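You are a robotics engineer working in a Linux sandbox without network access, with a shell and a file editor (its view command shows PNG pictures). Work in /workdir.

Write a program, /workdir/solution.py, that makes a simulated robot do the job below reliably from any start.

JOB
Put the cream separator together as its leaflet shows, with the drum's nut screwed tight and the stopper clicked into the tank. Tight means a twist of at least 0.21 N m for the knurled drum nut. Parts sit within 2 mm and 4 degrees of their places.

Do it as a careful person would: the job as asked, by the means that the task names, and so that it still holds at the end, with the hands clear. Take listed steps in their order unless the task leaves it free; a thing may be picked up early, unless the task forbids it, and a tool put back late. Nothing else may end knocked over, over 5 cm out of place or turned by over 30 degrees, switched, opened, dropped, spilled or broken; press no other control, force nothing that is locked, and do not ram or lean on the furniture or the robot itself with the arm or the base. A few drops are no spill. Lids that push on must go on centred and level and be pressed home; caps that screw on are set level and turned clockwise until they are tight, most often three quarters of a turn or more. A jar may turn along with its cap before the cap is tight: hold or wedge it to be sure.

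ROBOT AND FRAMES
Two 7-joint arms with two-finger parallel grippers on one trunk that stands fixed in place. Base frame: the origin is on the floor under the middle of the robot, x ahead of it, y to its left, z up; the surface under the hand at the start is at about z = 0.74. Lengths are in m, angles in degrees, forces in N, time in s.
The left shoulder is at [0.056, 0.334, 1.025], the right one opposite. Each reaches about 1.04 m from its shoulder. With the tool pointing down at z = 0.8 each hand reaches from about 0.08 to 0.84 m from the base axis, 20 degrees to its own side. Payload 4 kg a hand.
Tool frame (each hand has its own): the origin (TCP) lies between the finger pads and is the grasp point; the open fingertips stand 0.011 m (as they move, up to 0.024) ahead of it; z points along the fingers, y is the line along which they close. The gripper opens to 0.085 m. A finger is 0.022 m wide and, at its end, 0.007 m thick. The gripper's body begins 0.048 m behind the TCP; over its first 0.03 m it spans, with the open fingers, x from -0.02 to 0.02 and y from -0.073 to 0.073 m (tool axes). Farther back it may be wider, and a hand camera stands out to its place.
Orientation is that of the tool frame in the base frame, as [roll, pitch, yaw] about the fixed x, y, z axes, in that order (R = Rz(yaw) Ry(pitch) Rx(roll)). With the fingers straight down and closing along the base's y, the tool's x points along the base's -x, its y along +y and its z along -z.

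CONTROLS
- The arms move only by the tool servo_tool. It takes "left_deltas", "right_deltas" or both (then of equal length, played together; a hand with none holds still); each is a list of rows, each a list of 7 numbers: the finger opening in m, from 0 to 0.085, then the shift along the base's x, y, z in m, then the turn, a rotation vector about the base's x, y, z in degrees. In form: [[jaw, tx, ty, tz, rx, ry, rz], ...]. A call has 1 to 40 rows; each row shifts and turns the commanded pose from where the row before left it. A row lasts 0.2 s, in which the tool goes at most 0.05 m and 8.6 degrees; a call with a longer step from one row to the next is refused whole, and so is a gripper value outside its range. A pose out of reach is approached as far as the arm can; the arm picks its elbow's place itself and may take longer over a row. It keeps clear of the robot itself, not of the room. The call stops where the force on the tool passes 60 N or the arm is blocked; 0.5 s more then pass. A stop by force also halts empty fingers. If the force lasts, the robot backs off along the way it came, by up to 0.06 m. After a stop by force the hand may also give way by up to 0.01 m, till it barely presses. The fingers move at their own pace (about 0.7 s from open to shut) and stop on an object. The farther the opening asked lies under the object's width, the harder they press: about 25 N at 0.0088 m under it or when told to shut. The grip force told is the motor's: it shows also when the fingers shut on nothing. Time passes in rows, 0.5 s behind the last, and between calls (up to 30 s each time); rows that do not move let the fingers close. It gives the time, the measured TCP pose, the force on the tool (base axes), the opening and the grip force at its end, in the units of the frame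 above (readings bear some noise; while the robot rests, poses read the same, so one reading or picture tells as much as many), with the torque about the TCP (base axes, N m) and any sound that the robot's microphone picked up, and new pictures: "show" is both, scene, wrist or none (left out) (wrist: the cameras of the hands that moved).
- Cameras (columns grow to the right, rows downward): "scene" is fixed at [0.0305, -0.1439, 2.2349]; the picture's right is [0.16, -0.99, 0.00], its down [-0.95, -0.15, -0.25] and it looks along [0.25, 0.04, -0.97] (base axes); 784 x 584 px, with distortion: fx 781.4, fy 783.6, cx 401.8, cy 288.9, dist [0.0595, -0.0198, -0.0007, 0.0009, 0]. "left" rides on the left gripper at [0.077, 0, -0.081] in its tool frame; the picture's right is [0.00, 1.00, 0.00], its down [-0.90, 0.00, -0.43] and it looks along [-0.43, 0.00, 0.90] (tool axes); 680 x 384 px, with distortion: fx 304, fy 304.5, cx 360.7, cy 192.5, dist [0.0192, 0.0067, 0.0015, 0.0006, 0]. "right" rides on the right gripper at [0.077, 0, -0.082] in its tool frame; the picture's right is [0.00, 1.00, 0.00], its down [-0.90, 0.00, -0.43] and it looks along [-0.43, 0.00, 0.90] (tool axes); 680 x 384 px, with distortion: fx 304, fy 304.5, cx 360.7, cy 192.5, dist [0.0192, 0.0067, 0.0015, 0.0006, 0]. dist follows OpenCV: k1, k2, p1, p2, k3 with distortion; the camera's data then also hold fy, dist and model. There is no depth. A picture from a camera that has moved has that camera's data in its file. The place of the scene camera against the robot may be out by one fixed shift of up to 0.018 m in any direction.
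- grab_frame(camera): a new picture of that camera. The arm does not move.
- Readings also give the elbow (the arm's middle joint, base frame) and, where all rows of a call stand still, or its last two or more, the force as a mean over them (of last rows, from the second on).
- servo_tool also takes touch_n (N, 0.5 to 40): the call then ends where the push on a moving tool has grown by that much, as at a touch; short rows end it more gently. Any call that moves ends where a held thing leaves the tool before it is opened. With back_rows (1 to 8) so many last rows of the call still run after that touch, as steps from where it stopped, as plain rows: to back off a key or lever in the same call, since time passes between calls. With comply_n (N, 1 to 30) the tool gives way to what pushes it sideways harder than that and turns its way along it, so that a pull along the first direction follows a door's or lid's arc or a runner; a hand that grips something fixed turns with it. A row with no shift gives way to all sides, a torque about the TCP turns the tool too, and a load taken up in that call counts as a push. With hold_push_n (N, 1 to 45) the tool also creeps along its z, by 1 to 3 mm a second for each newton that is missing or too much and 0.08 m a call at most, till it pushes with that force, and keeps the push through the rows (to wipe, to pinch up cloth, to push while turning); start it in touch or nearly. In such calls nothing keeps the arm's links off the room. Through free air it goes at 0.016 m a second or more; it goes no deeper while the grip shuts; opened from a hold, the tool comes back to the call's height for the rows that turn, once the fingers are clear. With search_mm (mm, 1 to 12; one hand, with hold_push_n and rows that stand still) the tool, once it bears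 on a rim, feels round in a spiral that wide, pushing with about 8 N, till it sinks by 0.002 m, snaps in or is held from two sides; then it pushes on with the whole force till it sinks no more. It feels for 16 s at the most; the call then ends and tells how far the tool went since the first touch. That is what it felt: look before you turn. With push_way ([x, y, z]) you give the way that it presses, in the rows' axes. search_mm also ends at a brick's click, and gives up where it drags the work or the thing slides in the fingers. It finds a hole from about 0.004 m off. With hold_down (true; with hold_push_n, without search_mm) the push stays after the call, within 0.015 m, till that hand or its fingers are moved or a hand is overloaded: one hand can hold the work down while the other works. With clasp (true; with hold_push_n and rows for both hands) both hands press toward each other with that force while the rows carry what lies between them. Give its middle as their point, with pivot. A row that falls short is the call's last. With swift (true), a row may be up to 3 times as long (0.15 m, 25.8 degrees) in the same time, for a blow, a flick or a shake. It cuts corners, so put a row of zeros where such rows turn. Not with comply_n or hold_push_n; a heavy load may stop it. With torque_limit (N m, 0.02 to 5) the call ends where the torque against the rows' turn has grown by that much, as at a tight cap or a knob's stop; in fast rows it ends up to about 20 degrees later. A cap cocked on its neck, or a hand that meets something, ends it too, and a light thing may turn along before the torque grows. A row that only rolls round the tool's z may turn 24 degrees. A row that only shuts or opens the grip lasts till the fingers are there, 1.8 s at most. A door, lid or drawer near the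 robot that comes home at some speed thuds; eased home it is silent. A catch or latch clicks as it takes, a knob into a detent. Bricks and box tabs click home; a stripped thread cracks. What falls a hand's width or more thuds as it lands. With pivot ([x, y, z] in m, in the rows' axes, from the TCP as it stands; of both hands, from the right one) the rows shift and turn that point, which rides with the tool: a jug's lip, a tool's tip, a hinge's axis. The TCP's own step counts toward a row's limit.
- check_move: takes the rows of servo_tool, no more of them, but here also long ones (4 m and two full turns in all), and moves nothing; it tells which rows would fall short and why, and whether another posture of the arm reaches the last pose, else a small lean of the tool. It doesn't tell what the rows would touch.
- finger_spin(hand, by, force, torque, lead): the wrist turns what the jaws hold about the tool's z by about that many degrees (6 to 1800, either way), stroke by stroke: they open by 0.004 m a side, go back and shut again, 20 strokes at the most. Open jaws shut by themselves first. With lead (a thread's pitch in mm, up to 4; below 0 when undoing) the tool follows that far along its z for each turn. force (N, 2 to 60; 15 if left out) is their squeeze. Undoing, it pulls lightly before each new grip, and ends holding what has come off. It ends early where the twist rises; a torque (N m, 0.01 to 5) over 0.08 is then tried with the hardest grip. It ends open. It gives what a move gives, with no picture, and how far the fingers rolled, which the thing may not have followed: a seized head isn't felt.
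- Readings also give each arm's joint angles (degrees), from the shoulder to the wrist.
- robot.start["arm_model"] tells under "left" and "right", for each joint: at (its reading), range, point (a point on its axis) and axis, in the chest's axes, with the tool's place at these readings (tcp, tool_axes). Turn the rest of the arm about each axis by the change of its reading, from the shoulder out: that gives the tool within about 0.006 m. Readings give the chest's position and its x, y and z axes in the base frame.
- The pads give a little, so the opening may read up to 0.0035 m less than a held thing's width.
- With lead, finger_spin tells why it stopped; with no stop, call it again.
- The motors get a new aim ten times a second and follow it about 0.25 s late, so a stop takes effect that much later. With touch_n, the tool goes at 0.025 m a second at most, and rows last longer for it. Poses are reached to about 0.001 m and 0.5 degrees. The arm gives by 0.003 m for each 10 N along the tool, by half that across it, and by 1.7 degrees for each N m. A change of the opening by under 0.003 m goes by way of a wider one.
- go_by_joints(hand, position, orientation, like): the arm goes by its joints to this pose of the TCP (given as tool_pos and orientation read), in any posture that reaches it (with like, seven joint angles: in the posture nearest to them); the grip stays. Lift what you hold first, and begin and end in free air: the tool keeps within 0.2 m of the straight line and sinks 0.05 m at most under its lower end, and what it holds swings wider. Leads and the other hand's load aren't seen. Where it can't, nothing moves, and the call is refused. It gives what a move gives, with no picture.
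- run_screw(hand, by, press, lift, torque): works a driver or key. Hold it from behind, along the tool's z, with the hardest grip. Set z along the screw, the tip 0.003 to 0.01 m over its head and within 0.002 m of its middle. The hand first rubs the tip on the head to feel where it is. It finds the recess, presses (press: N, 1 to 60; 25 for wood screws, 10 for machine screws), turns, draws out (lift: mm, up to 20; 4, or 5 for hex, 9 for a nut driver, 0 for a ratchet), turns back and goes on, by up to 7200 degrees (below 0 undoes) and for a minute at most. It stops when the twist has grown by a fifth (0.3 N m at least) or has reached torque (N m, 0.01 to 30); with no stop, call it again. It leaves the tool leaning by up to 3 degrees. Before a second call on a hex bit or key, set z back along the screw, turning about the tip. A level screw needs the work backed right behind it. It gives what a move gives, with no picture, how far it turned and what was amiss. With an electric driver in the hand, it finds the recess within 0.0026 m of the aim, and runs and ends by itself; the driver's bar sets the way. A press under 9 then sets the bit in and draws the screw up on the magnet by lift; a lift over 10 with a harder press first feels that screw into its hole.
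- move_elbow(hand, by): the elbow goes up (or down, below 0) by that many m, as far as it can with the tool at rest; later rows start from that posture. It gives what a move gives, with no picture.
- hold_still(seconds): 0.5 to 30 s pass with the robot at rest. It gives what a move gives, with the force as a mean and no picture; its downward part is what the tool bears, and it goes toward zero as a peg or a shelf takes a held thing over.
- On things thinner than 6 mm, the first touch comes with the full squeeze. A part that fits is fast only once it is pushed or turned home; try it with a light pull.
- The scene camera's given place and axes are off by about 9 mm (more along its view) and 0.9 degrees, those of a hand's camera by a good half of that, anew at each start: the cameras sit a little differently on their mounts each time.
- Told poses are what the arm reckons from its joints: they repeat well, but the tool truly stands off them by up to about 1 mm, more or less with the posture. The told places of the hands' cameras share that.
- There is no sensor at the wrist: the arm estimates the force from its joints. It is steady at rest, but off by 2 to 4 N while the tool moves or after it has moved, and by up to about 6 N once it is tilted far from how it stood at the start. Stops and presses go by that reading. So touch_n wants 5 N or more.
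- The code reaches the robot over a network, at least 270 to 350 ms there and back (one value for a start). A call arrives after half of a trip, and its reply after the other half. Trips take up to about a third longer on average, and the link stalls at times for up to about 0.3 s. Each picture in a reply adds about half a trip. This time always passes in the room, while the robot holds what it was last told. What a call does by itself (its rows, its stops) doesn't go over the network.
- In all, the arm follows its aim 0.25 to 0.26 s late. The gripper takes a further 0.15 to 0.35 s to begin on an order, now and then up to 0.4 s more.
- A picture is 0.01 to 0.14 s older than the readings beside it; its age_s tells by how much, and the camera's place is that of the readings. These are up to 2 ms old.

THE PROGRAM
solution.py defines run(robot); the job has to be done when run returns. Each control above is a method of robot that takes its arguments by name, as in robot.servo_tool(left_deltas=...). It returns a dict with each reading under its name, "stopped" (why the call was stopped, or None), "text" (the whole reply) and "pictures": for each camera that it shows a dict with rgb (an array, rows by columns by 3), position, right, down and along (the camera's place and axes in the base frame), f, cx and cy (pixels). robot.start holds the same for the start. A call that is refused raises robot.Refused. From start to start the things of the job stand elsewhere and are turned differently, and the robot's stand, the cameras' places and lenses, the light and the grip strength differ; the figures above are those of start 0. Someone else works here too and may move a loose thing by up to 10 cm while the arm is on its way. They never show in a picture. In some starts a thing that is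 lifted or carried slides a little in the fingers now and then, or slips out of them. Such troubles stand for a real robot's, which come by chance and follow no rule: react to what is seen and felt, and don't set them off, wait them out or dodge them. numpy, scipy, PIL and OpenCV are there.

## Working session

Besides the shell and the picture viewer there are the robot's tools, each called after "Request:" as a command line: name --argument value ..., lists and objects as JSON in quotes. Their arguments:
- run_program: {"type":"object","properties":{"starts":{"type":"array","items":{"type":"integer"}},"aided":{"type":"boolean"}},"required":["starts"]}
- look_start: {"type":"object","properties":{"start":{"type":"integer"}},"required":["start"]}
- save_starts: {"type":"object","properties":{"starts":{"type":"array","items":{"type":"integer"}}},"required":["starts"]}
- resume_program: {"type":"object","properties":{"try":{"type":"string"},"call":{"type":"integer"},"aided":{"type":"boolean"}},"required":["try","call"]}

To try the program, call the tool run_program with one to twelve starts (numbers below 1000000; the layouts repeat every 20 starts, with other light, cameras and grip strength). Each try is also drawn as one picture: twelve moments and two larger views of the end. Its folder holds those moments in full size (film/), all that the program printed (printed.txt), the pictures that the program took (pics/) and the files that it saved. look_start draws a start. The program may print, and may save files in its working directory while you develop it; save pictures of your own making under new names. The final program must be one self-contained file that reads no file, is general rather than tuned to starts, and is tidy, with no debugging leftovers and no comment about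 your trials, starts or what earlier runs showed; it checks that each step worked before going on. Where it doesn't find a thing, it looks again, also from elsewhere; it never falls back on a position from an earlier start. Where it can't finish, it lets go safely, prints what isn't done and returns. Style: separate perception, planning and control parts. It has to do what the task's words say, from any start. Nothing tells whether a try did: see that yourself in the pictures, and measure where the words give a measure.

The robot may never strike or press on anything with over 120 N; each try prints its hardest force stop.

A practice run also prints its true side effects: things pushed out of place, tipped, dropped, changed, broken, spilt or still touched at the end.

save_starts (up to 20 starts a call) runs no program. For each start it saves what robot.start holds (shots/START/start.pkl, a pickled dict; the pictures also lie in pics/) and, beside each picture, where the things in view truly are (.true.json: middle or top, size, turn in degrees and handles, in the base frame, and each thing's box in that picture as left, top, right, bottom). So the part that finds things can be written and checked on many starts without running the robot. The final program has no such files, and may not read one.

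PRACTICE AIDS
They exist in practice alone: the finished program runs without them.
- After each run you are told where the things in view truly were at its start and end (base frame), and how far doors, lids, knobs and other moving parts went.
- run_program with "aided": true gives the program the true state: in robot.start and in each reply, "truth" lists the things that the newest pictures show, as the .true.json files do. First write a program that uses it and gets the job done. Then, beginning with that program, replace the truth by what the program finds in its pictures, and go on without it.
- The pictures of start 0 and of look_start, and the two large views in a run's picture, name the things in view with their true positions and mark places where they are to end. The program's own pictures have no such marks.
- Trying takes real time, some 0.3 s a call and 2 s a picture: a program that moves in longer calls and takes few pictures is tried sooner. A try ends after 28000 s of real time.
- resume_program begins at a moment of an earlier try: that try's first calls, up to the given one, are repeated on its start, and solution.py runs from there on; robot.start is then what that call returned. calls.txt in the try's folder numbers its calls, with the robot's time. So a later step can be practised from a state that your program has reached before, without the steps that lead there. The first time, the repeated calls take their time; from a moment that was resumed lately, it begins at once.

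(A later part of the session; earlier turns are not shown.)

```bash
cd /workdir; cat src/60_plan.py src/65_views.py
```

```text
# ----------------------------------------------------------------------------------------------
# Planning: grips, steps and routes
# ----------------------------------------------------------------------------------------------

class Unfinished(Exception):
    """The job can't be taken further."""


@dataclass
class Grip:
    """How a part is taken, in m and degrees.

    The pads touch `height` above its foot and `ahead` of the TCP, and the fingertips stay above `lowest`. With a
    `wall`, its wall at that radius is pinched; else the whole of it. It may `swing` that far between the pads.
    """
    height: float
    ahead: float
    lowest: float
    opening: float
    shut: float
    width: float
    swing: float
    leans: tuple
    wall: float = 0.0

    def holds(self, width):
        return -min(0.003, 0.6 * self.width) < width - self.width < 0.004


SLIGHT = (0, -10, 10, -18, 18)
WIDE = (0, -15, 15, -25, 25, -35, 35)
WIDEST = (*WIDE, -45, 45, -55, 55)
GRIPS = {
    BASE: Grip(0.071, 0.005, 0.04, 0.042, 0.0, 0.0156, 45, SLIGHT),
    RING: Grip(0.0025, 0.0105, -0.007, 0.085, 0.066, 0.0718, 45, SLIGHT),
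    DISC: Grip(0.001, 0.013, -0.008, 0.075, 0.052, 0.0562, 45, SLIGHT),
    PARTING: Grip(0.025, 0.015, 0.014, 0.046, 0.0, 0.0239, 9, SLIGHT),
    HOOD: Grip(0.0495, 0.0145, 0.038, 0.058, 0.0, 0.0331, 21, SLIGHT),
    NUT: Grip(0.0075, 0.018, 0.0015, 0.05, 0.0, 0.0285, 6, SLIGHT),
    BLUE: Grip(0.034, 0.016, 0.0245, 0.02, 0.0, 0.0049, 21, WIDE, wall=0.06),
    YELLOW: Grip(0.033, 0.013, 0.018, 0.02, 0.0, 0.0049, 21, WIDE, wall=0.06),
    CHAMBER: Grip(0.031, 0.013, 0.016, 0.02, 0.0, 0.0049, 21, WIDE, wall=0.06),
    FLOAT: Grip(0.021, 0.017, 0.0135, 0.034, 0.0, 0.0141, 3, WIDEST),
    TANK: Grip(0.081, 0.005, 0.055, 0.024, 0.0, 0.0019, 21, WIDE, wall=0.0885),
    STOPPER: Grip(0.107, 0.006, 0.07, 0.045, 0.0, 0.0198, 21, WIDEST),
}
ACROSS = {
    FLOAT: Grip(0.007, 0.012, -0.02, 0.066, 0.036, 0.0435, 30, SLIGHT),
    HOOD: Grip(0.016, 0.008, -0.02, 0.085, 0.0, 0.0725, 21, SLIGHT),
}


def grip_for(body):
    """A part that lies on its head is taken across its body."""
    return ACROSS[body.shape] if body.shape in ACROSS and body.tilt > 125 else GRIPS[body.shape]


@dataclass(eq=False)
class Step:
    """Where a part goes, as heights of its foot above the table: at its seat, and clear of the stack.

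    It may be let go `slack` above the seat; `yaw` counts from the housing's, and `spin` is a clockwise turn at the seat.
    """
    shape: Shape
    seat: float
    clear: float
    slack: float = 0.003
    yaw: float = None
    spin: float = 0.0
    screwed: bool = False


STEPS = [
    Step(BASE, 0.075, 0.115, slack=0.004, spin=120),
    Step(RING, 0.0887, 0.178, slack=0.028),
    *(Step(DISC, 0.096 + 0.0035 * i, 0.176, slack=0.015) for i in range(5)),
    Step(PARTING, 0.1135, 0.176, slack=0.008),
    Step(HOOD, 0.094, 0.178, slack=0.008),
    Step(NUT, 0.151, 0.18, slack=0.0115, spin=150, screwed=True),
    Step(BLUE, 0.088, 0.178, yaw=135),
    Step(YELLOW, 0.123, 0.178, yaw=225),
    Step(CHAMBER, 0.161, 0.188),
    Step(FLOAT, 0.172, 0.222),
    Step(TANK, 0.197, 0.224),
    Step(STOPPER, 0.208, 0.312),
]
HOVER = 0.06
HARD = 4.0
YAWS = np.arange(0, 360, 15.0)
LEVELS = (0.93, 0.99, 1.05, 1.11, 1.17)


def seat_of(step, housing):
    return Body(step.shape, at_height(housing.p, TABLE + step.seat), turn("z", housing.yaw + (step.yaw or 0)))


def hold(shape, grip, lean, side, yaw):
    """The part in the frame of a tool that grips it at this lean, side and yaw of its own axes."""
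    R = tool_axes(yaw, lean)
    dip = (finger_tip(grip.width) - grip.ahead) * -R[2, 2] + 0.011 * abs(R[2, 0])
    contact = side * grip.wall * R[:, 1] + max(grip.height, grip.lowest + dip) * UP
    return in_hand(Body(shape, np.zeros(3)), Pose(contact - grip.ahead * R[:, 2], R))


def off_the_ground(held, grip, body, ground):
    """The hold with the tool raised until the fingertips just brush what the body lies on."""
    pose, half = carrier(held, body), grip.width / 2 + 0.007
    tips = pose.p + box_corners((-0.011, -half, finger_tip(grip.width)), (0.011, half, finger_tip(grip.width))) @ pose.R.T
    return in_hand(body, pose.shifted(max(0, (ground.level(tips) - tips[:, 2]).max() - 0.0008) * UP))


def grips_well(held, grip, body):
    """The fingers must close nearly level and have the body on their pads; the rest of the hand must miss it."""
    x, _, z = held.world(grip.height * UP)
    axes, balls = carrier(held, body).R, hand_balls(grip.opening)[PAD_BALLS:]
    on_pads = abs(x) < 0.008 and z < finger_tip(grip.width) - 0.001
    off_channel = not body.shape.blocks.size or held.R[:, 0] @ unit(held.p * [0, 1, 0]) > -0.75
    from_above = abs(axes[2, 1]) < 0.2 and axes[2, 2] < -0.3
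    return on_pads and off_channel and from_above and (held.gap(balls[:, :3]) - balls[:, 3]).min() > -0.004


def tipped(target, lean, yaw):
    """The target, tipped by as much of the lean as the hand can't take up over the table; let go, it falls upright."""
    R = rotvec_matrix(np.radians(lean - np.clip(lean, -60, 45)) * target.R @ heading(yaw + 90)) @ target.R
    return replace(target, R=R, p=target.p + (target.p[2] - replace(target, R=R).bottom) * UP)


@dataclass
class Plan:
    """The arm and grip that move a part, the part's pose in the hand, and where and by which step it goes."""
    arm: object
    grip: Grip
    held: Body
    target: Body
    step: Step
    cost: float

    @property
    def over(self):
        """The part's pose over its target, clear of what is there."""
        return replace(self.target, p=self.target.p + (self.step.clear - self.step.seat) * UP)


def parking(side):
    return Pose(np.array([0.38, 0.36 if side > 0 else -0.31, 1.1]), tool_axes(side * 100))


def parked(arm):
    return np.linalg.norm(arm.aim.p - parking(arm.sign).p) < 0.01


def strain(arm, room, poses, balls, bodies):
    """What each pose costs (inf where it can't be taken), and the wrist's roll in it."""
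    q, margin = arm.kinematics.inverse(poses)
    margin = np.minimum(margin, q[:, 3] - 10)
    gap = clearance(poses, balls, [room, Body(IDLE_HAND, parking(-arm.sign).p), *bodies])
    gap = np.minimum(gap, room.gap(arm.kinematics.forward(q)[2][:, 3]) - 0.06)
    cost = 4 * np.maximum(0, 1 - gap / 0.025) ** 2 + 3 * np.maximum(0, 1 - margin / 32) ** 2
    return np.where((gap > 0.001) & (margin > 5), cost, np.inf), q[:, 6]


def station_costs(arm, world, grip, stations, place, bodies):
    """The cost of each column of tool poses; the pads may come close to what is under or against the part at its place."""
    balls = hand_balls(grip.opening)
    pads = np.vstack([balls[:PAD_BALLS], hand_balls(grip.width)[:PAD_BALLS]])
    under = [body for body in bodies if level_distance(body.p, place.middle) < 0.02]
    beside = [body for body in bodies if body not in under]
    against = [body for body in beside if body.gap(place.world(place.shape.skin)).min() < 0.004]
    costs, rolls = [], []
    for poses in stations:
        cost, roll = strain(arm, world.room, poses, balls, [body for body in beside if body not in against])
        free = clearance(poses, balls[PAD_BALLS:], [world.ground, *against]) > 0.002
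        free &= clearance(poses, pads, [world.ground, *against]) > -0.0015
        free &= clearance(poses, balls[PAD_BALLS:], [world.ground, *under]) > -0.004
        costs.append(np.where(free, cost, np.inf))
        rolls.append(roll)
    return np.where(np.ptp(rolls, axis=0) < 180, np.max(costs, 0), np.inf), rolls[0]


def plans(arms, world, body, target, step):
    """The ways to take the body and put it at the target, the best first."""
    shape, grip, righting = body.shape, grip_for(body), body.tilt > 20 and step not in STEPS
    leans = (0,) if step.screwed else range(-135, 136, 15) if righting else grip.leans
    holds = {key: hold(shape, grip, *key) for key in product(leans, (-1, 1) if grip.wall else (1,), YAWS)}
    ends = {key: tipped(target, key[0], key[2]) if righting else target for key in holds}
    takes = {key: off_the_ground(held, grip, body, world.ground) for key, held in holds.items()}
    takes = {key: held for key, held in takes.items() if grips_well(held, grip, body)
             and ends[key].tilt < 0.85 * np.degrees(np.arctan2(2 * shape.radius, shape.height))}
    if not takes:
        return []
    alike = 2 if step.yaw is None else 3
    puts = [key for key in holds if key[:alike] in {taken[:alike] for taken in takes}]
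    lifts = [[carrier(held, body).shifted(z * UP) for held in takes.values()] for z in (0, HOVER / 2, HOVER)]
    heights = [(0.6 * step.slack, 0), (step.clear - step.seat, 0), *((0.6 * step.slack, s * step.spin) for s in (0.5, 1) if step.spin)]
    drops = [[carrier(holds[key], replace(ends[key], R=turn("z", -spin) @ ends[key].R)).shifted(z * UP) for key in puts]
             for z, spin in heights]
    found = []
    for arm in arms:
        take, take_roll = station_costs(arm, world, grip, lifts, body, world.others(body))
        put, put_roll = station_costs(arm, world, grip, drops, target, world.others(body))
        for (key, held), pose, cost, roll in zip(takes.items(), lifts[0], take, take_roll):
            costs = np.where([other[:alike] == key[:alike] for other in puts], put + np.abs(put_roll - roll) / 200, np.inf)
            best = puts[costs.argmin()]
            cost += costs.min() + abs(roll - arm.q[6]) / 400 + 0.7 * parked(arm)
            cost += (abs(key[0]) + ends[key].tilt + angle_between(pose.R[:, 2], -UP)) / 50
            if np.isfinite(cost):
                found.append(Plan(arm, grip, held, replace(ends[best], R=ends[best].R @ turn("z", best[2] - key[2])), step, cost))
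    return sorted(found, key=lambda plan: plan.cost)


def stretch(start, goal, sweep, pace):
    """Poses from start to goal, eased in and out, at most `pace` and 8 degrees apart."""
    angle = np.hypot(sweep, np.degrees(np.linalg.norm(split_turn(goal.R)[1] - split_turn(start.R)[1])))
    count = int(np.ceil(max(np.linalg.norm(goal.p - start.p) / pace, angle / 8.0, 0.5)))
    steps = np.ones(count) if count < 2 else np.r_[0.5, np.ones(count - 1), 0.5]
    return between(start, goal, sweep, np.cumsum(steps) / count)


def route(kinematics, q, room, obstacles, balls, start, goal, pace):
    """The shortest way from start to goal that keeps clear and that the arm can follow, or None.

    It rises from the start, crosses over, by a hub to one side if need be, and sinks to the goal.
    """
    sweep = kinematics.sweep(q, start, goal)
    margins = np.minimum(0.02, 0.8 * gaps([start, goal], balls, obstacles).min(0) - 0.002)

    def usable(poses):
        good = (kinematics.inverse(poses)[1] > 2) & (gaps(poses, balls, obstacles) >= margins).all(1)
        return [pose for pose, ok in zip(poses, good) if ok]

    def leg(a, b, step):
        return stretch(a, b, 0.0 if a.R is b.R else sweep, step)

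    @cache
    def clear(a, b):
        return (gaps(leg(a, b, 0.015), balls, obstacles) >= margins).all()

    rises, sinks = ([end, *usable([end.lifted_to(max(z, end.p[2] + 0.03)) for z in LEVELS])] for end in (start, goal))
    hubs = usable([Pose(at_height((start.p + goal.p) / 2 + shift, z), R)
                   for shift, z, R in product(grid(0.14, 0.14), LEVELS, (start.R, goal.R))])
    ways = [list(dict.fromkeys([start, a, *hub, b, goal]))
            for a, b, hub in product(rises, sinks, [[], *([hub] for hub in hubs)])]
    ways.sort(key=lambda way: sum(np.linalg.norm(b.p - a.p) + 0.04 for a, b in zip(way, way[1:])))
    for way in islice((way for way in ways if all(clear(a, b) for a, b in zip(way, way[1:]))), 25):
        poses = [pose for a, b in zip(way, way[1:]) for pose in leg(a, b, pace)]
        if kinematics.follows(q, poses, room):
            return poses
    return None


def choose(arms, world, body, target, step):
    """The best plan whose carry has a route, or None."""
    for plan in plans(arms, world, body, target, step)[:12]:
        start, goal = carrier(plan.held, body).shifted(HOVER * UP), carrier(plan.held, plan.over)
        balls = np.vstack([hand_balls(plan.grip.width), load_balls(plan.held)])
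        kinematics = plan.arm.kinematics
        if route(kinematics, kinematics.inverse([start])[0][0], world.room, world.obstacles(body), balls, start, goal, 0.045):
            return plan
    return None


def world_at(world, index):
    """The world as it will be when the step of that index begins."""
    stack, loose = list(world.stack), list(world.loose)
    for step in STEPS[len(stack) - 1:index]:
        loose.remove(next(body for body in loose if body.shape is step.shape))
        stack.append(seat_of(step, stack[0]))
    return replace(world, stack=stack, loose=loose)


def hardship(arms, world, body):
    """What the body's step will cost from where it lies; inf if the stack will then hit or cover it."""
    index = next(i for i, step in enumerate(STEPS) if step.shape is body.shape and i >= len(world.stack) - 1)
    later = world_at(world, index)
    outside = load_balls(body)[:, :3]
    if any(part.gap(outside).min() < 0.008 for part in later.stack[len(world.stack):]):
        return np.inf
    plan = choose(arms, later, body, seat_of(STEPS[index], later.stack[0]), STEPS[index])
    return plan.cost if plan else np.inf


def set_aside(arms, world, body):
    """A plan that puts the body on free table, from where its own step is easy; or None."""
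    shape, room = body.shape, world.room
    spots = grid(0.3, 0.02) + [0.6, -0.16, TABLE]
    spots = spots[spots[:, 0] > world.front + 0.01]
    spots = spots[room.bare(spots[:, None] + grid(shape.radius + 0.01, 0.01)).all(1)]
    space = np.min([room.gap(spots + 0.02 * UP), level_distance(spots, world.stack[0].p) - 0.12, world.ground.board_gap(spots),
                    *(other.gap(spots + 0.015 * UP) for other in world.others(body))], 0) - shape.radius
    merit = np.minimum(space, 0.08) - 0.1 * level_distance(spots, np.array([0.5, -0.24, 0]))
    step = Step(shape, 0.0, 0.04, slack=0.012, yaw=0.0 if shape.blocks.size else None)
    for spot in spots[space > 0.025][np.argsort(-merit[space > 0.025])][:12:3]:
        for yaw in (225, 270, 180, 315, 135, 0, 90, 45) if shape.blocks.size else (0,):
            target = Body(shape, spot, turn("z", yaw))
            after = replace(world, loose=[target if other is body else other for other in world.loose])
            outside = load_balls(target)[:, :3] + 0.005 * UP
            if min(other.gap(outside).min() for other in (room, *world.others(body))) > 0.015:
                plan = choose(arms, world, body, target, step)
                if plan and hardship(arms, after, target) < HARD:
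                    return plan
    return None


def facing(target, shoulder, yaw, distance, lean):
    """A pose that points at the target from that distance, leaning toward the shoulder."""
    R = rotvec_matrix(np.radians(lean) * unit(np.cross(UP, shoulder - target))) @ tool_axes(yaw)
    return Pose(target - distance * R[:, 2], R)


def overviews(arm, again=False):
    """High poses from which the arm's camera sees its half of the table."""
    places = [(0.36, 0.27, 25, 0), (0.6, 0.25, 20, 10), (0.48, 0.22, 90, 0)]
    if again:
        places = [(0.36, 0.15, 60, 0), (0.58, 0.14, 15, 15), (0.56, 0.28, 60, 10), (0.42, 0.28, 140, 0), (0.42, 0.2, 230, 0)]
    return [Pose(np.array([x, arm.sign * y, 1.08]), tool_axes(arm.sign * yaw, lean)) for x, y, yaw, lean in places]


def housing_views(arm, housing, again=False):
    """Poses all round the housing, at two distances."""
    rim = housing.world(HOUSING.height * UP)
    return [facing(rim, arm.kinematics.shoulder, arm.sign * (yaw + 20 * again), distance, lean)
            for yaw, distance, lean in ((20, 0.2, 15), (105, 0.12, 10), (190, 0.19, 15), (265, 0.12, 10))]


def views_around(arm, world, target, distance, count):
    """Poses that show the target from different sides, in a short order of travel."""
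    poses = [facing(target, arm.kinematics.shoulder, yaw, distance, lean) for yaw in YAWS for lean in (5, 18, 30, 42)]
    costs, rolls = strain(arm, world.room, poses, hand_balls(OPEN), world.others())
    costs = costs + np.abs(rolls - arm.q[6]) / 200 + [angle_between(pose.R[:, 2], -UP) / 57 for pose in poses]
    chosen = []
    for i in np.argsort(costs):
        if costs[i] < HARD and len(chosen) < count and all(abs(rolls[i] - rolls[j]) > 70 for j in chosen):
            chosen.append(i)
    return [poses[i] for i in sorted(chosen, key=lambda i: rolls[i] * np.sign(np.mean(rolls[chosen]) - arm.q[6]))]
```

```bash
cd /workdir; cat src/70_arm.py src/80_job.py
```

```text
# ----------------------------------------------------------------------------------------------
# Control: one arm
# ----------------------------------------------------------------------------------------------

OPEN = 0.085
TOUCH = 6


class Setback(Exception):
    """A step went wrong in a way that another attempt may mend."""


class Arm:
    """Moves one arm, keeps its readings and its commanded pose, and takes its camera's pictures."""

    def __init__(self, robot, side):
        self.robot, self.side, self.sign = robot, side, 1 if side == "left" else -1
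        self.kinematics, self.camera = Kinematics(robot.start, side), Camera()
        self.jaw, self.grip, self.held, self.axis, self.sounds = OPEN, None, None, None, []
        self.read(robot.start)
        self.aim = self.pose

    def read(self, reply):
        def value(name):
            return np.array(reply[f"{self.side}_{name}"], float)

        self.reply, self.stopped = reply, reply["stopped"]
        self.pose = Pose(value("tool_pos"), Rotation.from_euler("xyz", value("orientation"), degrees=True).as_matrix())
        self.width, self.q = float(value("gripper_width")), value("joint angles")
        self.sounds += [line for line in reply["text"].splitlines() if line.startswith("heard")]

    @property
    def load(self):
        """Where the held part is."""
        return carried(self.held, self.pose)

    def view(self):
        return View(self.reply["pictures"][self.side], self.camera, self.pose.p, self.pose.R, self.width)

    def follow(self, poses, **options):
        """Takes the commanded pose through these, a row each; tells whether it got to the end."""
        rows = []
        for pose in poses:
            spin = Rotation.from_matrix(pose.R @ self.aim.R.T).as_rotvec(degrees=True)
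            rows.append([float(v) for v in (self.jaw, *(pose.p - self.aim.p), *spin)])
            self.aim = pose
        for first in range(0, len(rows), 40):
            self.read(self.robot.servo_tool(**{f"{self.side}_deltas": rows[first:first + 40]}, **options))
            if self.stopped or "hold_push_n" in options or (first + 40 >= len(rows) and not self.near(self.aim, 0.01)):
                self.aim = self.pose
            if self.stopped:
                return False
        return self.near(poses[-1], 0.01)

    def near(self, goal, distance):
        angle = Rotation.from_matrix(goal.R @ self.pose.R.T).magnitude()
        return np.linalg.norm(goal.p - self.pose.p) < distance and angle < np.radians(4)

    def rows(self, goal, pace):
        return stretch(self.aim, goal, self.kinematics.sweep(self.q, self.aim, goal), pace)

    def move(self, goal, pace=0.045, **options):
        return self.follow(self.rows(goal, pace), **options)

    def look(self, goal=None, pace=0.045):
        """The view from the goal, or from here."""
        self.follow([*self.rows(goal, pace), goal] if goal else [self.aim], show="wrist")
        return self.view()

    def trim(self, goal):
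        """Corrects the commanded pose until the measured one is over or at the goal."""
        for _ in range(3):
            error, twist = goal.p - self.pose.p, goal.R @ self.pose.R.T
            if np.hypot(*error[:2]) < 0.0004 and abs(error[2]) < 0.001 and Rotation.from_matrix(twist).magnitude() < 0.01:
                break
            self.move(Pose(self.aim.p + error, twist @ self.aim.R), pace=0.015)

    def feel(self, shift, pace, force=TOUCH):
        """Moves by the shift until it touches; tells whether it did."""
        return not self.move(self.aim.shifted(shift), pace, touch_n=force)

    def set_jaw(self, opening):
        self.jaw = opening
        self.follow([self.aim])

    def swing(self, goal):
        """Goes by the joints into the elbow-up posture, if the robot can."""
        with suppress(self.robot.Refused):
            self.read(self.robot.go_by_joints(
                hand=self.side, position=goal.p.tolist(), like=self.kinematics.inverse([goal])[0][0].tolist(),
                orientation=Rotation.from_matrix(goal.R).as_euler("xyz", degrees=True).tolist()))
            self.aim = self.pose if self.stopped else goal

    def spin(self, degrees, **options):
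        """Turns what is between the fingers, stroke by stroke."""
        self.read(self.robot.finger_spin(hand=self.side, by=degrees, **options))
        self.aim, self.jaw = self.pose, min(OPEN, self.width)


# ----------------------------------------------------------------------------------------------
# Control: the job
# ----------------------------------------------------------------------------------------------

SEARCH_ORDER = (TANK, BLUE, YELLOW, CHAMBER, RING, FLOAT, NUT, STOPPER, HOOD, BASE, PARTING, DISC)
NUT_PITCH, NUT_TWIST = 1.5, 0.33
ATTEMPTS = 12


class Job:
    """`arm` is the working arm, `part` the body that it works on, and `fast` tells that this is screwed or clicked in."""

    def __init__(self, robot):
        self.arms = [Arm(robot, side) for side in SIDES]
        self.arm, self.world, self.part, self.fast = self.arms[0], None, None, False

    # Moving about

    def travel(self, goal, look=True):
        """Takes the working arm to the goal by a clear route, and gives the view from there."""
        arm, world = self.arm, self.world
        balls, bodies, pace = hand_balls(max(arm.jaw, arm.width)), world.obstacles(), 0.045
        if arm.held:
            balls, bodies = np.vstack([balls, load_balls(arm.held)]), world.obstacles(self.part)
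            pace = 0.025 if arm.held.shape is TANK else 0.035
        bodies += [Body(IDLE_HAND, other.pose.p) for other in self.arms if other is not arm]
        drifted = abs(arm.q[2] - arm.kinematics.swivel) > 30 and not arm.held
        poses = None if drifted else route(arm.kinematics, arm.q, world.room, bodies, balls, arm.aim, goal, pace)
        if not poses:
            arm.swing(arm.aim)
            poses = route(arm.kinematics, arm.q, world.room, bodies, balls, arm.aim, goal, pace)
        if not poses:
            raise Setback("there is no clear way for the hand")
        arrived = arm.follow([*poses, goal], show="wrist") if look else arm.follow(poses)
        self.check_grip()
        if not arrived:
            raise Setback("the hand was stopped on its way")
        return arm.view() if look else None

    def use(self, arm):
        """Makes this the working arm, with the other one parked."""
        if arm is not self.arm and not parked(self.arm):
            self.travel(parking(self.arm.sign), look=False)
        self.arm = arm

    def check_grip(self):
        arm = self.arm
        if arm.held and arm.width < arm.grip.shut + 0.0007:
            self.note(Body(self.part.shape, at_height(arm.load.middle, TABLE)))
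            arm.held = None
            raise Setback("it has slipped out of the fingers")
        if arm.held and not arm.grip.holds(arm.width):
            raise Setback("it sits badly in the fingers")

    # Looking

    def survey(self):
        """Calibrates both cameras on the housing, and finds the room and the parts."""
        seen = {arm: [arm.view()] for arm in self.arms}
        for views in seen.values():
            learn_table(views[0])
        housing = spot_housing([views[0] for views in seen.values()])
        self.arms[1].swing(parking(self.arms[1].sign))
        self.arm.swing(overviews(self.arm)[0])
        for arm, views in seen.items():
            for again in (False, True):
                views += [arm.look(pose) for pose in overviews(arm, again)]
                if not housing or housing.match < CLOSE_MATCH:
                    housing = spot_housing(views[1:])
                if housing:
                    views += [arm.look(pose) for pose in housing_views(arm, housing, again)]
                    housing = calibrate(views, housing)
                if housing and housing.match > GOOD_MATCH:
                    break
            else:
                raise Unfinished("the housing wasn't found")
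            arm.axis = housing.p
            views.append(arm.look(parking(arm.sign)))
        views = [view for views in seen.values() for view in views]
        housing = aim_lugs(replace(housing, p=np.mean([arm.axis for arm in self.arms], 0)), views)
        room, loose = Room(views), []
        for shape in SEARCH_ORDER:
            loose += find(shape, views, room.tiles(), [housing, *loose], sum(step.shape is shape for step in STEPS))
        self.world = build_world(room, housing, loose)
        for shape in SEARCH_ORDER:
            while sum(body.shape is shape for body in loose) < sum(step.shape is shape for step in STEPS):
                loose.append(self.search(shape))

    def views_from(self, arm, poses):
        """The views from those of the poses that the arm gets to."""
        self.use(arm)
        arm.jaw, views = OPEN, []
        for pose in poses:
            with suppress(Setback):
                views.append(self.travel(pose))
        return views

    def look_around(self, target, distance, count):
        """Views of the target from several sides, by the working arm if it reaches."""
        views = []
        for arm in sorted(self.arms, key=lambda arm: arm is not self.arm):
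            if len(views) < 2 and (poses := views_around(arm, self.world, target, distance, count)):
                views += self.views_from(arm, poses)
        return views

    def lookouts(self, near):
        """Sets of views with the squares that they cover: about that place, if there is one, then of the whole table."""
        if near is not None:
            top = self.world.top
            target = at_height(near, top[2] - 0.04 if level_distance(near, top) < 0.08 else TABLE + 0.02)
            yield self.look_around(target, 0.24, 3), near, 0.22
        for again in (False, True):
            arms = sorted(self.arms, key=lambda arm: arm is not self.arm)
            yield [view for arm in arms for view in self.views_from(arm, overviews(arm, again))], (0.6, 0), 0.55

    def search(self, shape, near=None, guesses=()):
        """Finds a part wherever and however it lies, and measures it from close by."""
        world, others = self.world, self.world.others(self.part)
        for views, centre, half_width in self.lookouts(near):
            if rough := find_fallen(shape, views, world, others, centre, half_width, guesses):
                if body := measure(rough, self.look_around(rough.middle, 0.11 + shape.span, 3) or views, world, others):
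                    return body
        raise Unfinished(f"the {shape.name} wasn't found")

    def note(self, body):
        """Records a new pose of the part being worked on."""
        self.part.p, self.part.R = body.p, body.R

    # Handling one part

    def reach(self, plan):
        """Brings the open hand over the part and looks; tells whether the part lies as the plan has it."""
        body = self.part
        self.use(plan.arm)
        self.arm.grip, self.arm.jaw = plan.grip, plan.grip.opening
        seen = refind(body, [self.travel(carrier(plan.held, body).shifted(HOVER * UP))], self.world.others(body))
        if not seen:
            raise Setback("it isn't where it was")
        moved = np.linalg.norm(seen.p - body.p) > 0.005
        self.note(seen)
        return not moved

    def grasp(self, plan):
        arm, grasp = self.arm, carrier(plan.held, self.part)
        arm.trim(grasp.shifted(HOVER * UP))
        if arm.feel((grasp.p[2] - arm.pose.p[2]) * UP, pace=0.005) and arm.pose.p[2] > grasp.p[2] + 0.002:
            raise Setback("the fingers met something on their way down")
        arm.trim(grasp)
        arm.set_jaw(plan.grip.shut)
        if not plan.grip.holds(arm.width):
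            raise Setback("the fingers didn't close on it")
        arm.held, self.fast = plan.held, False

    def lift(self):
        """Raises the held part; a nut on the spindle is undone first."""
        arm = self.arm
        if self.part.shape is NUT and level_distance(self.part.p, arm.axis) < 0.004:
            arm.spin(-1800, lead=-NUT_PITCH)
            if not arm.stopped:
                arm.spin(-900, lead=-NUT_PITCH)
            arm.set_jaw(arm.grip.shut)
        arm.move(arm.aim.shifted(HOVER * UP), pace=0.012)
        self.check_grip()

    def align(self, target, view):
        """Brings the held part, as the camera shows it in the fingers, to the target."""
        arm = self.arm
        for _ in range(4):
            seen = find_held(arm.load, view, arm.pose.p + arm.grip.ahead * arm.pose.R[:, 2], arm.grip.swing)
            if seen.match < CLOSE_MATCH:
                raise Setback("it isn't seen in the fingers")
            arm.held = in_hand(seen, arm.pose)
            arm.trim(carrier(arm.held, target))
            if np.linalg.norm(seen.p - target.p) < 0.003 and angle_between(seen.R[:, 2], target.R[:, 2]) < 2:
                return
            view = arm.look()
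            self.check_grip()

    def lower(self, target, step, feel_about):
        """Lets the held part down until it bears; tells whether it is deep enough."""
        arm = self.arm

        def height():
            return arm.load.p[2] - target.p[2]

        def sink():
            arm.feel(-(height() + 0.005) * UP, pace=0.003)
            self.check_grip()

        sink()
        resting = step.slack + 0.008 * (step.shape is BASE)
        if feel_about and height() > resting:
            arm.follow([arm.aim] * 3, hold_push_n=8, search_mm=4, push_way=[0, 0, -1])
            sink()
        if step.shape is BASE and height() < resting:
            for _ in range(round(step.spin / 24)):
                if height() > step.slack:
                    self.twist(24, 6, push=6)
        self.check_grip()
        return height() < step.slack

    def twist(self, degrees, rows, push):
        """Turns the held part clockwise about its axis while pressing it down."""
        arm, load = self.arm, carried(self.arm.held, self.arm.aim)
        poses = [carrier(arm.held, replace(load, R=turn("z", -degrees * (i + 1) / rows) @ load.R)) for i in range(rows)]
        arm.follow(poses, hold_push_n=push, push_way=[0, 0, -1])

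    def bring(self, plan):
        """Carries the held part over its target and lets it down there."""
        arm, over = self.arm, plan.over
        for attempt in range(4):
            self.align(over, self.travel(carrier(arm.held, over)))
            arm.sounds.clear()
            if self.lower(plan.target, plan.step, feel_about=attempt > 0):
                return
            arm.move(arm.aim.shifted((over.p[2] - arm.load.p[2]) * UP), pace=0.015)
        raise Setback("it doesn't go down to its place")

    def screw_down(self, plan):
        """Starts the nut on its thread, then turns it until the twist stops it twice running."""
        arm, stops = self.arm, 0
        self.twist(plan.step.spin, 19, push=4)
        centre = at_height(plan.target.p, carrier(arm.held, plan.target).p[2])
        self.note(plan.target)
        arm.held = None
        arm.set_jaw(plan.grip.opening)
        for turns in range(12):
            lead = max(0.0025, 0.008 - turns * NUT_PITCH * MM)
            arm.trim(Pose(centre + lead * UP, tool_axes(split_turn(arm.pose.R)[0])))
            arm.spin(360, force=15, torque=NUT_TWIST, lead=NUT_PITCH)
            stops = stops + 1 if arm.stopped else 0
            if stops == 2:
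                return
        raise Setback("it doesn't get tight")

    def click_in(self):
        """Presses the stopper until it has been heard to snap, or sits home under a firm push."""
        for force in (15, 25, 35):
            if not any("snap" in sound or "click" in sound for sound in self.arm.sounds):
                self.arm.feel(-0.012 * UP, pace=0.002, force=force)

    def put(self, plan):
        """Sets the gripped part at its target, makes it fast if the step wants that, and lets go."""
        arm, clicks = self.arm, plan.step is STEPS[-1]
        arm.sounds.clear()
        if not (clicks and in_place(self.part, plan.target)):
            self.lift()
            self.bring(plan)
        if plan.step.screwed:
            self.screw_down(plan)
        if clicks:
            self.click_in()
        self.note(plan.target)
        arm.held, self.fast = None, plan.step in STEPS
        arm.set_jaw(plan.grip.opening)

    def check_set_down(self, target):
        """Draws the hand back and looks whether the part is at its target."""
        arm, others = self.arm, self.world.others(self.part)
        views = [arm.look(arm.aim.shifted(HOVER * UP), pace=0.02)]
        seen = find_set_down(target, views, others)
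        unsure = target.shape.lines.size and not shows_channel(seen, views, others)
        if unsure or seen.match < CLOSE_MATCH or not in_place(seen, target):
            views += self.look_around(target.world(target.shape.height * UP), 0.12, 2)
            seen = find_set_down(target, views, others)
        if seen.match < CLOSE_MATCH or not in_place(seen, target):
            raise Setback("it isn't seen in its place")

    def let_go(self):
        """Puts a held part back where it was taken, and lifts the open hand clear."""
        arm = self.arm
        if arm.held:
            with suppress(Setback):
                self.travel(carrier(arm.held, self.part).shifted(HOVER * UP), look=False)
        if arm.held:
            arm.feel(-(arm.load.bottom - TABLE + 0.01) * UP, pace=0.004)
            self.note(arm.load)
            arm.held = None
        if arm.jaw < OPEN:
            arm.set_jaw(arm.grip.opening)
            arm.move(arm.aim.shifted(HOVER * UP), pace=0.02)

    def move_part(self, body, planner, guesses=()):
        """Moves the part for as long as the planner has a plan; after a setback it finds the part anew."""
        self.part, self.fast, unsure = body, False, False
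        for _ in range(ATTEMPTS):
            try:
                if unsure:
                    self.let_go()
                    self.note(self.search(body.shape, body.middle, guesses))
                plan, unsure = planner(), False
                if not plan:
                    return
                if plan.step in STEPS:
                    plan.target.p = at_height(plan.arm.axis, plan.target.p[2])
                if self.reach(plan):
                    self.grasp(plan)
                    self.put(plan)
                    unsure = plan.target.tilt > 1
                    if not unsure:
                        self.check_set_down(plan.target)
            except Setback as setback:
                print(f"{body.shape.name}: {setback}; trying again")
                unsure = True
        raise Unfinished(f"the {body.shape.name} couldn't be put in its place")

    # The steps

    def make_room(self, body):
        """Sets a part aside if its step would be hard or barred from where it lies."""
        def planner():
            return set_aside(self.arms, self.world, body) if hardship(self.arms, self.world, body) > HARD else None

        self.move_part(body, planner)

    def do_step(self, step):
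        world = self.world
        body = next(body for body in world.loose if body.shape is step.shape)
        seat = seat_of(step, world.stack[0])
        if step.shape is BLUE:
            for other in [other for other in world.loose if other.shape in (FLOAT, STOPPER)]:
                self.make_room(other)

        def planner():
            if in_place(body, seat) and (self.fast or step.shape not in (NUT, STOPPER)):
                return None
            plan = choose(self.arms, world, body, seat, step)
            if not plan or plan.cost > HARD:
                plan = set_aside(self.arms, world, body) or plan
            if not plan:
                raise Unfinished(f"there is no way to take the {body.shape.name}")
            return plan

        self.move_part(body, planner, [seat])
        world.loose.remove(body)
        world.stack.append(seat)

    def finish(self):
        """Leaves nothing in the hand, and the hand clear."""
        if self.world:
            self.let_go()
            with suppress(Setback):
                self.travel(parking(self.arm.sign), look=False)


def run(robot):
    job = Job(robot)
    try:
        job.survey()
        for step in STEPS:
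            job.do_step(step)
    except (Unfinished, Setback, robot.Refused) as reason:
        done = len(job.world.stack) - 1 if job.world else 0
        print(f"Stopped: {reason}. Not done: {', '.join(step.shape.name for step in STEPS[done:])}.")
    job.finish()
```

```bash
cd /workdir; cat dev/harness.py dev/build.sh dev/drops.py dev/lg.sh dev/ed.py dev/dl.py dev/t28.py
```

```text
# ---- dev harness ----
import pickle, time, sys, traceback, zlib, io
np.set_printoptions(precision=1, suppress=True, linewidth=200)
_LOG = open('log.txt', 'w')
_S = dict(calls=0, t=0.0, n=0, job=None, truth=[])
_TN = {'drum base': BASE, 'red sealing ring': RING, 'cone disc': DISC, 'white parting disc': PARTING, 'drum hood': HOOD, 'blue skim milk spout': BLUE, 'yellow cream spout': YELLOW, 'white float chamber': CHAMBER, 'red float': FLOAT, 'milk tank': TANK, 'knurled drum nut': NUT, 'tank stopper': STOPPER}
_SH = {s.name: s for s in (HOUSING, *_TN.values())}
def log(*a):
    _LOG.write(f"{_S['calls']:3d} {_S['t']:5.0f} " + ' '.join(str(x) for x in a) + '\n'); _LOG.flush()
_print = print
def print(*a):
    log('PRINT', *a); _print(*a)
def _truth(b):
    o = []
    for t in _S['truth']:
        if _TN.get(t['name']) is b.shape:
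            c = np.array(t['centre'], float)
            if b.shape in (BLUE, YELLOW): c -= 0.0355 * heading(float(t['yaw']))
            e = b.middle - c
            o.append((np.linalg.norm(e), f"err{e*1000} ttilt{t['tilt']}" + (f" yerr{wrap(b.yaw-t['yaw']):.1f}" if b.shape.lines.size else '')))
    return min(o)[1] if o else ''
def _b(b): return 'None' if b is None else f"{b.shape.name} {b.p*1000} tilt{b.tilt:.1f} yaw{b.yaw:.1f} m{b.match:.2f} {_truth(b)}"
class _Robot:
    def __init__(s, r): s._r = r; s.start = r.start; s.Refused = r.Refused
    def __getattr__(s, k):
        f = getattr(s._r, k)
        def g(**kw):
            d = f(**kw); _S['calls'] += 1; _S['t'] = d.get('t', _S['t'])
            if d.get('truth'): _S['truth'] = d['truth']
            side = kw.get('hand') or ('left' if 'left_deltas' in kw else 'right')
            extra = [l for l in d['text'].split('\n') if not l.startswith(('t:', 'left', 'right', 'chest', 'stopped'))]
            if d['stopped'] or extra or k != 'servo_tool' or 'hold_push_n' in kw:
                log('   ', k, side, {a: b for a, b in kw.items() if a in ('touch_n', 'hold_push_n', 'search_mm', 'by')}, np.array(d[side + '_tool_pos']) * 1000, 'w%.1f' % (d[side + '_gripper_width'] * 1000), (d['stopped'] or '')[:110], *[e[:160] for e in extra])
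            return d
        return g
class _P(pickle.Pickler):
    def persistent_id(s, o):
        if isinstance(o, Shape): return o.name
        if isinstance(o, _Robot): return 'robot'
    def reducer_override(s, o):
        if isinstance(o, type) and o.__name__ in globals() and globals()[o.__name__] is o and o.__module__ == Job.__module__: return (eval, (f"__import__('builtins')._G['{o.__name__}']",))
        return NotImplemented
class _U(pickle.Unpickler):
    def persistent_load(s, k): return _S['robot'] if k == 'robot' else _SH[k]
import builtins; builtins._G = globals()
def _dump(o, name):
    f = io.BytesIO(); _P(f).dump(o); open(name, 'wb').write(zlib.compress(f.getvalue(), 1))
def _load(name): return _U(io.BytesIO(zlib.decompress(open(name, 'rb').read()))).load()
_view = Arm.view
def _v(s):
    v = _view(s); _S['n'] += 1; v.n = _S['n']; j = _S['job']
    _dump(dict(pic=s.reply['pictures'][s.side], p=s.pose.p, R=s.pose.R, w=s.width, mount=s.camera.mount, hue=s.camera.table_hue, side=s.side, truth=s.reply.get('truth'), held=s.held, axis=s.axis,
               part=j.part, stack=j.world and j.world.stack, loose=j.world and j.world.loose), 'view%03d.z' % v.n)
    return v
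Arm.view = _v
def _wrap(name, fmt):
    f = globals()[name]
    def g(*a, **k):
        r = f(*a, **k); log(name, fmt(r, *a)); return r
    globals()[name] = g
_ns = lambda vs: 'v' + ','.join(str(v.n) for v in vs)
_wrap('refind', lambda r, b, vs, o: f"{_ns(vs)} {_b(r)} d{(r.p-b.p)*1000 if r else ''}")
def _fh(r, e, v, pads, *a):
    j = _S['job']; h = in_hand(r, Pose(v.tool_p, v.tool_R)); h0 = in_hand(e, Pose(v.tool_p, v.tool_R))
    return f"v{v.n} {_b(r)} dhand{(h.p-h0.p)*1000} w{j.arm.width*1000:.1f}"
_wrap('find_held', _fh)
_wrap('find_set_down', lambda r, t, vs, o: f"{_ns(vs)} {_b(r)} d{(r.p-t.p)*1000} {'ok' if in_place(r, t) else 'BAD'}")
_wrap('calibrate', lambda r, vs, h: f"{_b(r)} mount{vs[0].camera.mount[:3]*1000}{np.degrees(vs[0].camera.mount[3:])}")
_wrap('aim_lugs', lambda r, *a: _b(r))
_wrap('find', lambda r, sh, vs, *a: f"{sh.name} {len(vs)}v " + ' '.join(f"{b.p*1000}m{b.match:.2f}" + (f't{b.tilt:.0f}' if b.tilt > 1 else '') for b in r))
def _pl(p, b):
    if not p: return 'None'
    g = carrier(p.held, b)
    return f"{b.shape.name} {p.arm.side} cost{p.cost:.1f} lean{np.degrees(np.arcsin(-g.R[2,0])):.0f} yaw{split_turn(g.R)[0]:.0f}>{split_turn(carrier(p.held,p.target).R)[0]:.0f} to{p.target.p*1000}"
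_wrap('choose', lambda r, arms, w, b, *a: _pl(r, b))
_lower = Job.lower
def _l(s, target, step, feel_about):
    e0 = s.arm.load.p - target.p; r = _lower(s, target, step, feel_about)
    log('lower', r, 'from', e0 * 1000, 'to', (s.arm.load.p - target.p) * 1000, 'q3 %.0f' % s.arm.q[2]); return r
Job.lower = _l
_sj = Arm.set_jaw
def _j(s, o):
    _sj(s, o); log('jaw', '%.0f' % (o * 1000), 'w%.1f' % (s.width * 1000), s.pose.p * 1000, 'f', np.array(s.reply[s.side + '_wrist_force']))
Arm.set_jaw = _j
_cg = Job.check_grip
def _c(s):
    if s.arm.held and not GRIPS[s.arm.held.shape].holds(s.arm.width): log('LOST w%.1f' % (s.arm.width * 1000), s.arm.pose.p * 1000, s.arm.reply['text'].split('\n')[-1][:150])
    _cg(s)
Job.check_grip = _c
_do = Job.do_step
def _d(s, step):
    i = STEPS.index(step)
    if i < len(s.world.stack) - 1: return
    for a in s.arms: a.reply = {k: v for k, v in a.reply.items() if k != 'pictures'}
    _dump((s, _S['calls'], _S['n']), 'state%02d.z' % i); log('=== STEP', i, step.shape.name, 'cpu%.0f' % time.process_time())
    if i >= STOP: raise Unfinished('dev stop')
    _do(s, step)
Job.do_step = _d
_init, _survey = Job.__init__, Job.survey
def _i(s, robot):
    if RESUME:
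        j, _S['calls'], _S['n'] = _load(RESUME); s.__dict__.update(j.__dict__)
    else: _init(s, robot)
    _S['job'] = s
Job.__init__ = _i
Job.survey = lambda s: None if RESUME else _survey(s)
_run = run
def run(robot):
    _S['robot'] = _Robot(robot)
    try: _run(_S['robot'])
    except Exception: log(traceback.format_exc()); _print(traceback.format_exc()[-600:])
    log('END cpu%.0f' % time.process_time())
#!/bin/bash
# usage: dev/build.sh [RESUME_STATE|-] [STOP] [extra.py]
cd /workdir; cat src/*.py dev/harness.py > solution.py
R=${1:--}; if [ "$R" = "-" ]; then echo "RESUME = None" >> solution.py; else echo "RESUME = '/workdir/$R'" >> solution.py; fi
echo "STOP = ${2:-99}" >> solution.py
[ -n "$3" ] && cat $3 >> solution.py
python -m py_compile solution.py && echo built
def _run(robot):
    job = Job(robot); job.survey(); w = job.world
    rng = np.random.default_rng(int(abs(w.stack[0].p[0]) * 1e7) % 9999)
    log('ground', w.ground.p * 1000, azimuth(w.ground.R[:, 0]))
    todo = [(s, b) for s, b in zip([s for s in STEPS if s.shape is DISC], [b for b in w.loose if b.shape is DISC])][:3]
    todo += [(s, next(b for b in w.loose if b.shape is s.shape)) for s in STEPS if s.shape is not DISC and (rng.random() < .6 or s.shape in (STOPPER, RING))]
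    todo.sort(key=lambda x: STEPS.index(x[0]))
    for step, body in todo:
        job.part = body
        try:
            plan = choose(job.arms, w, body, seat_of(step, w.stack[0]), step)
            if not plan: continue
            job.search = lambda near: (_ for _ in ()).throw(Setback('not there'))
            job.take(lambda: plan); arm = job.arm
            goal = carrier(arm.held, replace(plan.target, p=at_height(plan.target.p, TABLE + step.clear)))
            balls = np.vstack([hand_balls(arm.width), load_balls(arm.held)])
            P = route(arm.kinematics, arm.q, w.room, w.obstacles(body), balls, arm.aim, goal, .035)
            k = int(rng.random() ** 1.5 * len(P) * .8); P = P[:k + 4]; rows = []
            for i, pose in enumerate(P):
                rows.append([float(v) for v in (arm.jaw if i < k else GRIPS[body.shape].opening, *(pose.p - arm.aim.p), *Rotation.from_matrix(pose.R @ arm.aim.R.T).as_rotvec(degrees=True))]); arm.aim = pose
            where = carried(arm.held, P[min(k + 1, len(P) - 1)]).p
            arm.held = None; arm.jaw = GRIPS[body.shape].opening
            arm.read(robot.servo_tool(left_deltas=rows) if arm.side == 'left' else robot.servo_tool(right_deltas=rows)); arm.aim = arm.pose
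            arm.set_jaw(arm.jaw); arm.move(arm.aim.shifted(.05 * UP))
            w.loose.remove(body)
            V = job.look_around(at_height(where, TABLE + .02), .24, 3)
            T = [t for v in V for t in v.truth if _TN.get(t['name']) is body.shape]
            T = [t for t in T if all(np.linalg.norm(np.array(t['centre']) - o.middle) > .004 for o in w.loose if o.shape is body.shape)]
            if not T: log('DROP', body.shape.name, 'v' + ','.join(str(v.n) for v in V), 'unseen', where * 1000); continue
            t = min(T, key=lambda t: np.linalg.norm(t['centre'] - where)); c = np.array(t['centre'])
            body.p = c - UP * body.shape.height / 2 - (.0355 * heading(float(t['yaw'])) if body.shape.lines.size else 0); body.R = turn('z', t['yaw']); w.loose.append(body)
            V += job.look_around(c, .14, 3)
            log('DROP v' + ','.join(str(v.n) for v in V), '|', body.shape.name, '|', *(where * 1000).round(), '|', *(c * 1000), '|', t['tilt'], *t['foot_top_z'])
        except Setback as e:
            log('setback', e); job.let_go()
_view2 = Arm.view
def _v2(s):
    v = _view2(s); v.truth = s.reply.get('truth') or []; return v
Arm.view = _v2
#!/bin/bash
# dev/lg.sh RUN_startK FROMCALL TOCALL
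awk -v a=$2 -v b=${3:-99999} '($1+0>=a && $1+0<=b) || !($1 ~ /^[0-9]+$/)' /workdir/runs/$1/log.txt | sed -e 's/stopped in row \([0-9]*\) ([a-z]* hand): the force on the tool changed.*\(heard.*\)/T\1 \2/' -e 's/stopped in row \([0-9]*\) ([a-z]* hand): the force on the tool changed.*/T\1/' -e "s/servo_tool //" -e "s/{'touch_n': 6}//" -e 's/  */ /g' -e 's/ ref\[.*//' -e 's/yaw-*0.0 //' | cut -c1-${W:-175}
def sub(f,a,b,n=1):
    f='/workdir/'+f;s=open(f).read(); assert s.count(a)==n,(f,a,s.count(a)); open(f,'w').write(s.replace(a,b))
def cut(f,a,b,new):
    """replace from the start of a up to the start of b (None: end)"""
    f='/workdir/'+f;s=open(f).read();i=s.index(a);j=len(s) if b is None else s.index(b,i+1);open(f,'w').write(s[:i]+new+s[j:])
exec(open('/workdir/dev/lib.py').read())
def drops(pat='017_*'):
    o=[]
    for run,ns,l in logged(pat,'DROP'):
        f=l.split('|')
        if len(f)<5: continue
        o.append(dict(run=run,ns=ns,shape=SH[f[1].strip()],where=np.array(f[2].split(),float)/1000,c=np.array(f[3].split(),float)/1000,tilt=float(f[4].split()[0])))
    return o
exec(open('/workdir/dev/lib.py').read())
for s in sys.argv[1:]:
    job=zload(f'/workdir/runs/016_start{s}/state00.z')[0];w0=job.world
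    w=build_world(w0.room,w0.stack[0],w0.loose);t=time.time();o=[]
    for a,k in zip(job.arms,(1,-1)): a.sign=k
    print(s,w.ground.p*1000,azimuth(w.ground.R[:,0]))
    for i,step in enumerate(STEPS):
        L=world_at(w,i);b=next(b for b in L.loose if b.shape is step.shape);p=choose(job.arms,L,b,seat_of(step,w.stack[0]),step)
        o.append('None' if not p else '%s%.1f/%.0f'%(p.arm.side[0],p.cost,angle_between(p.held.R[2],-UP)))
    print(' '.join(o),round(time.time()-t))
```

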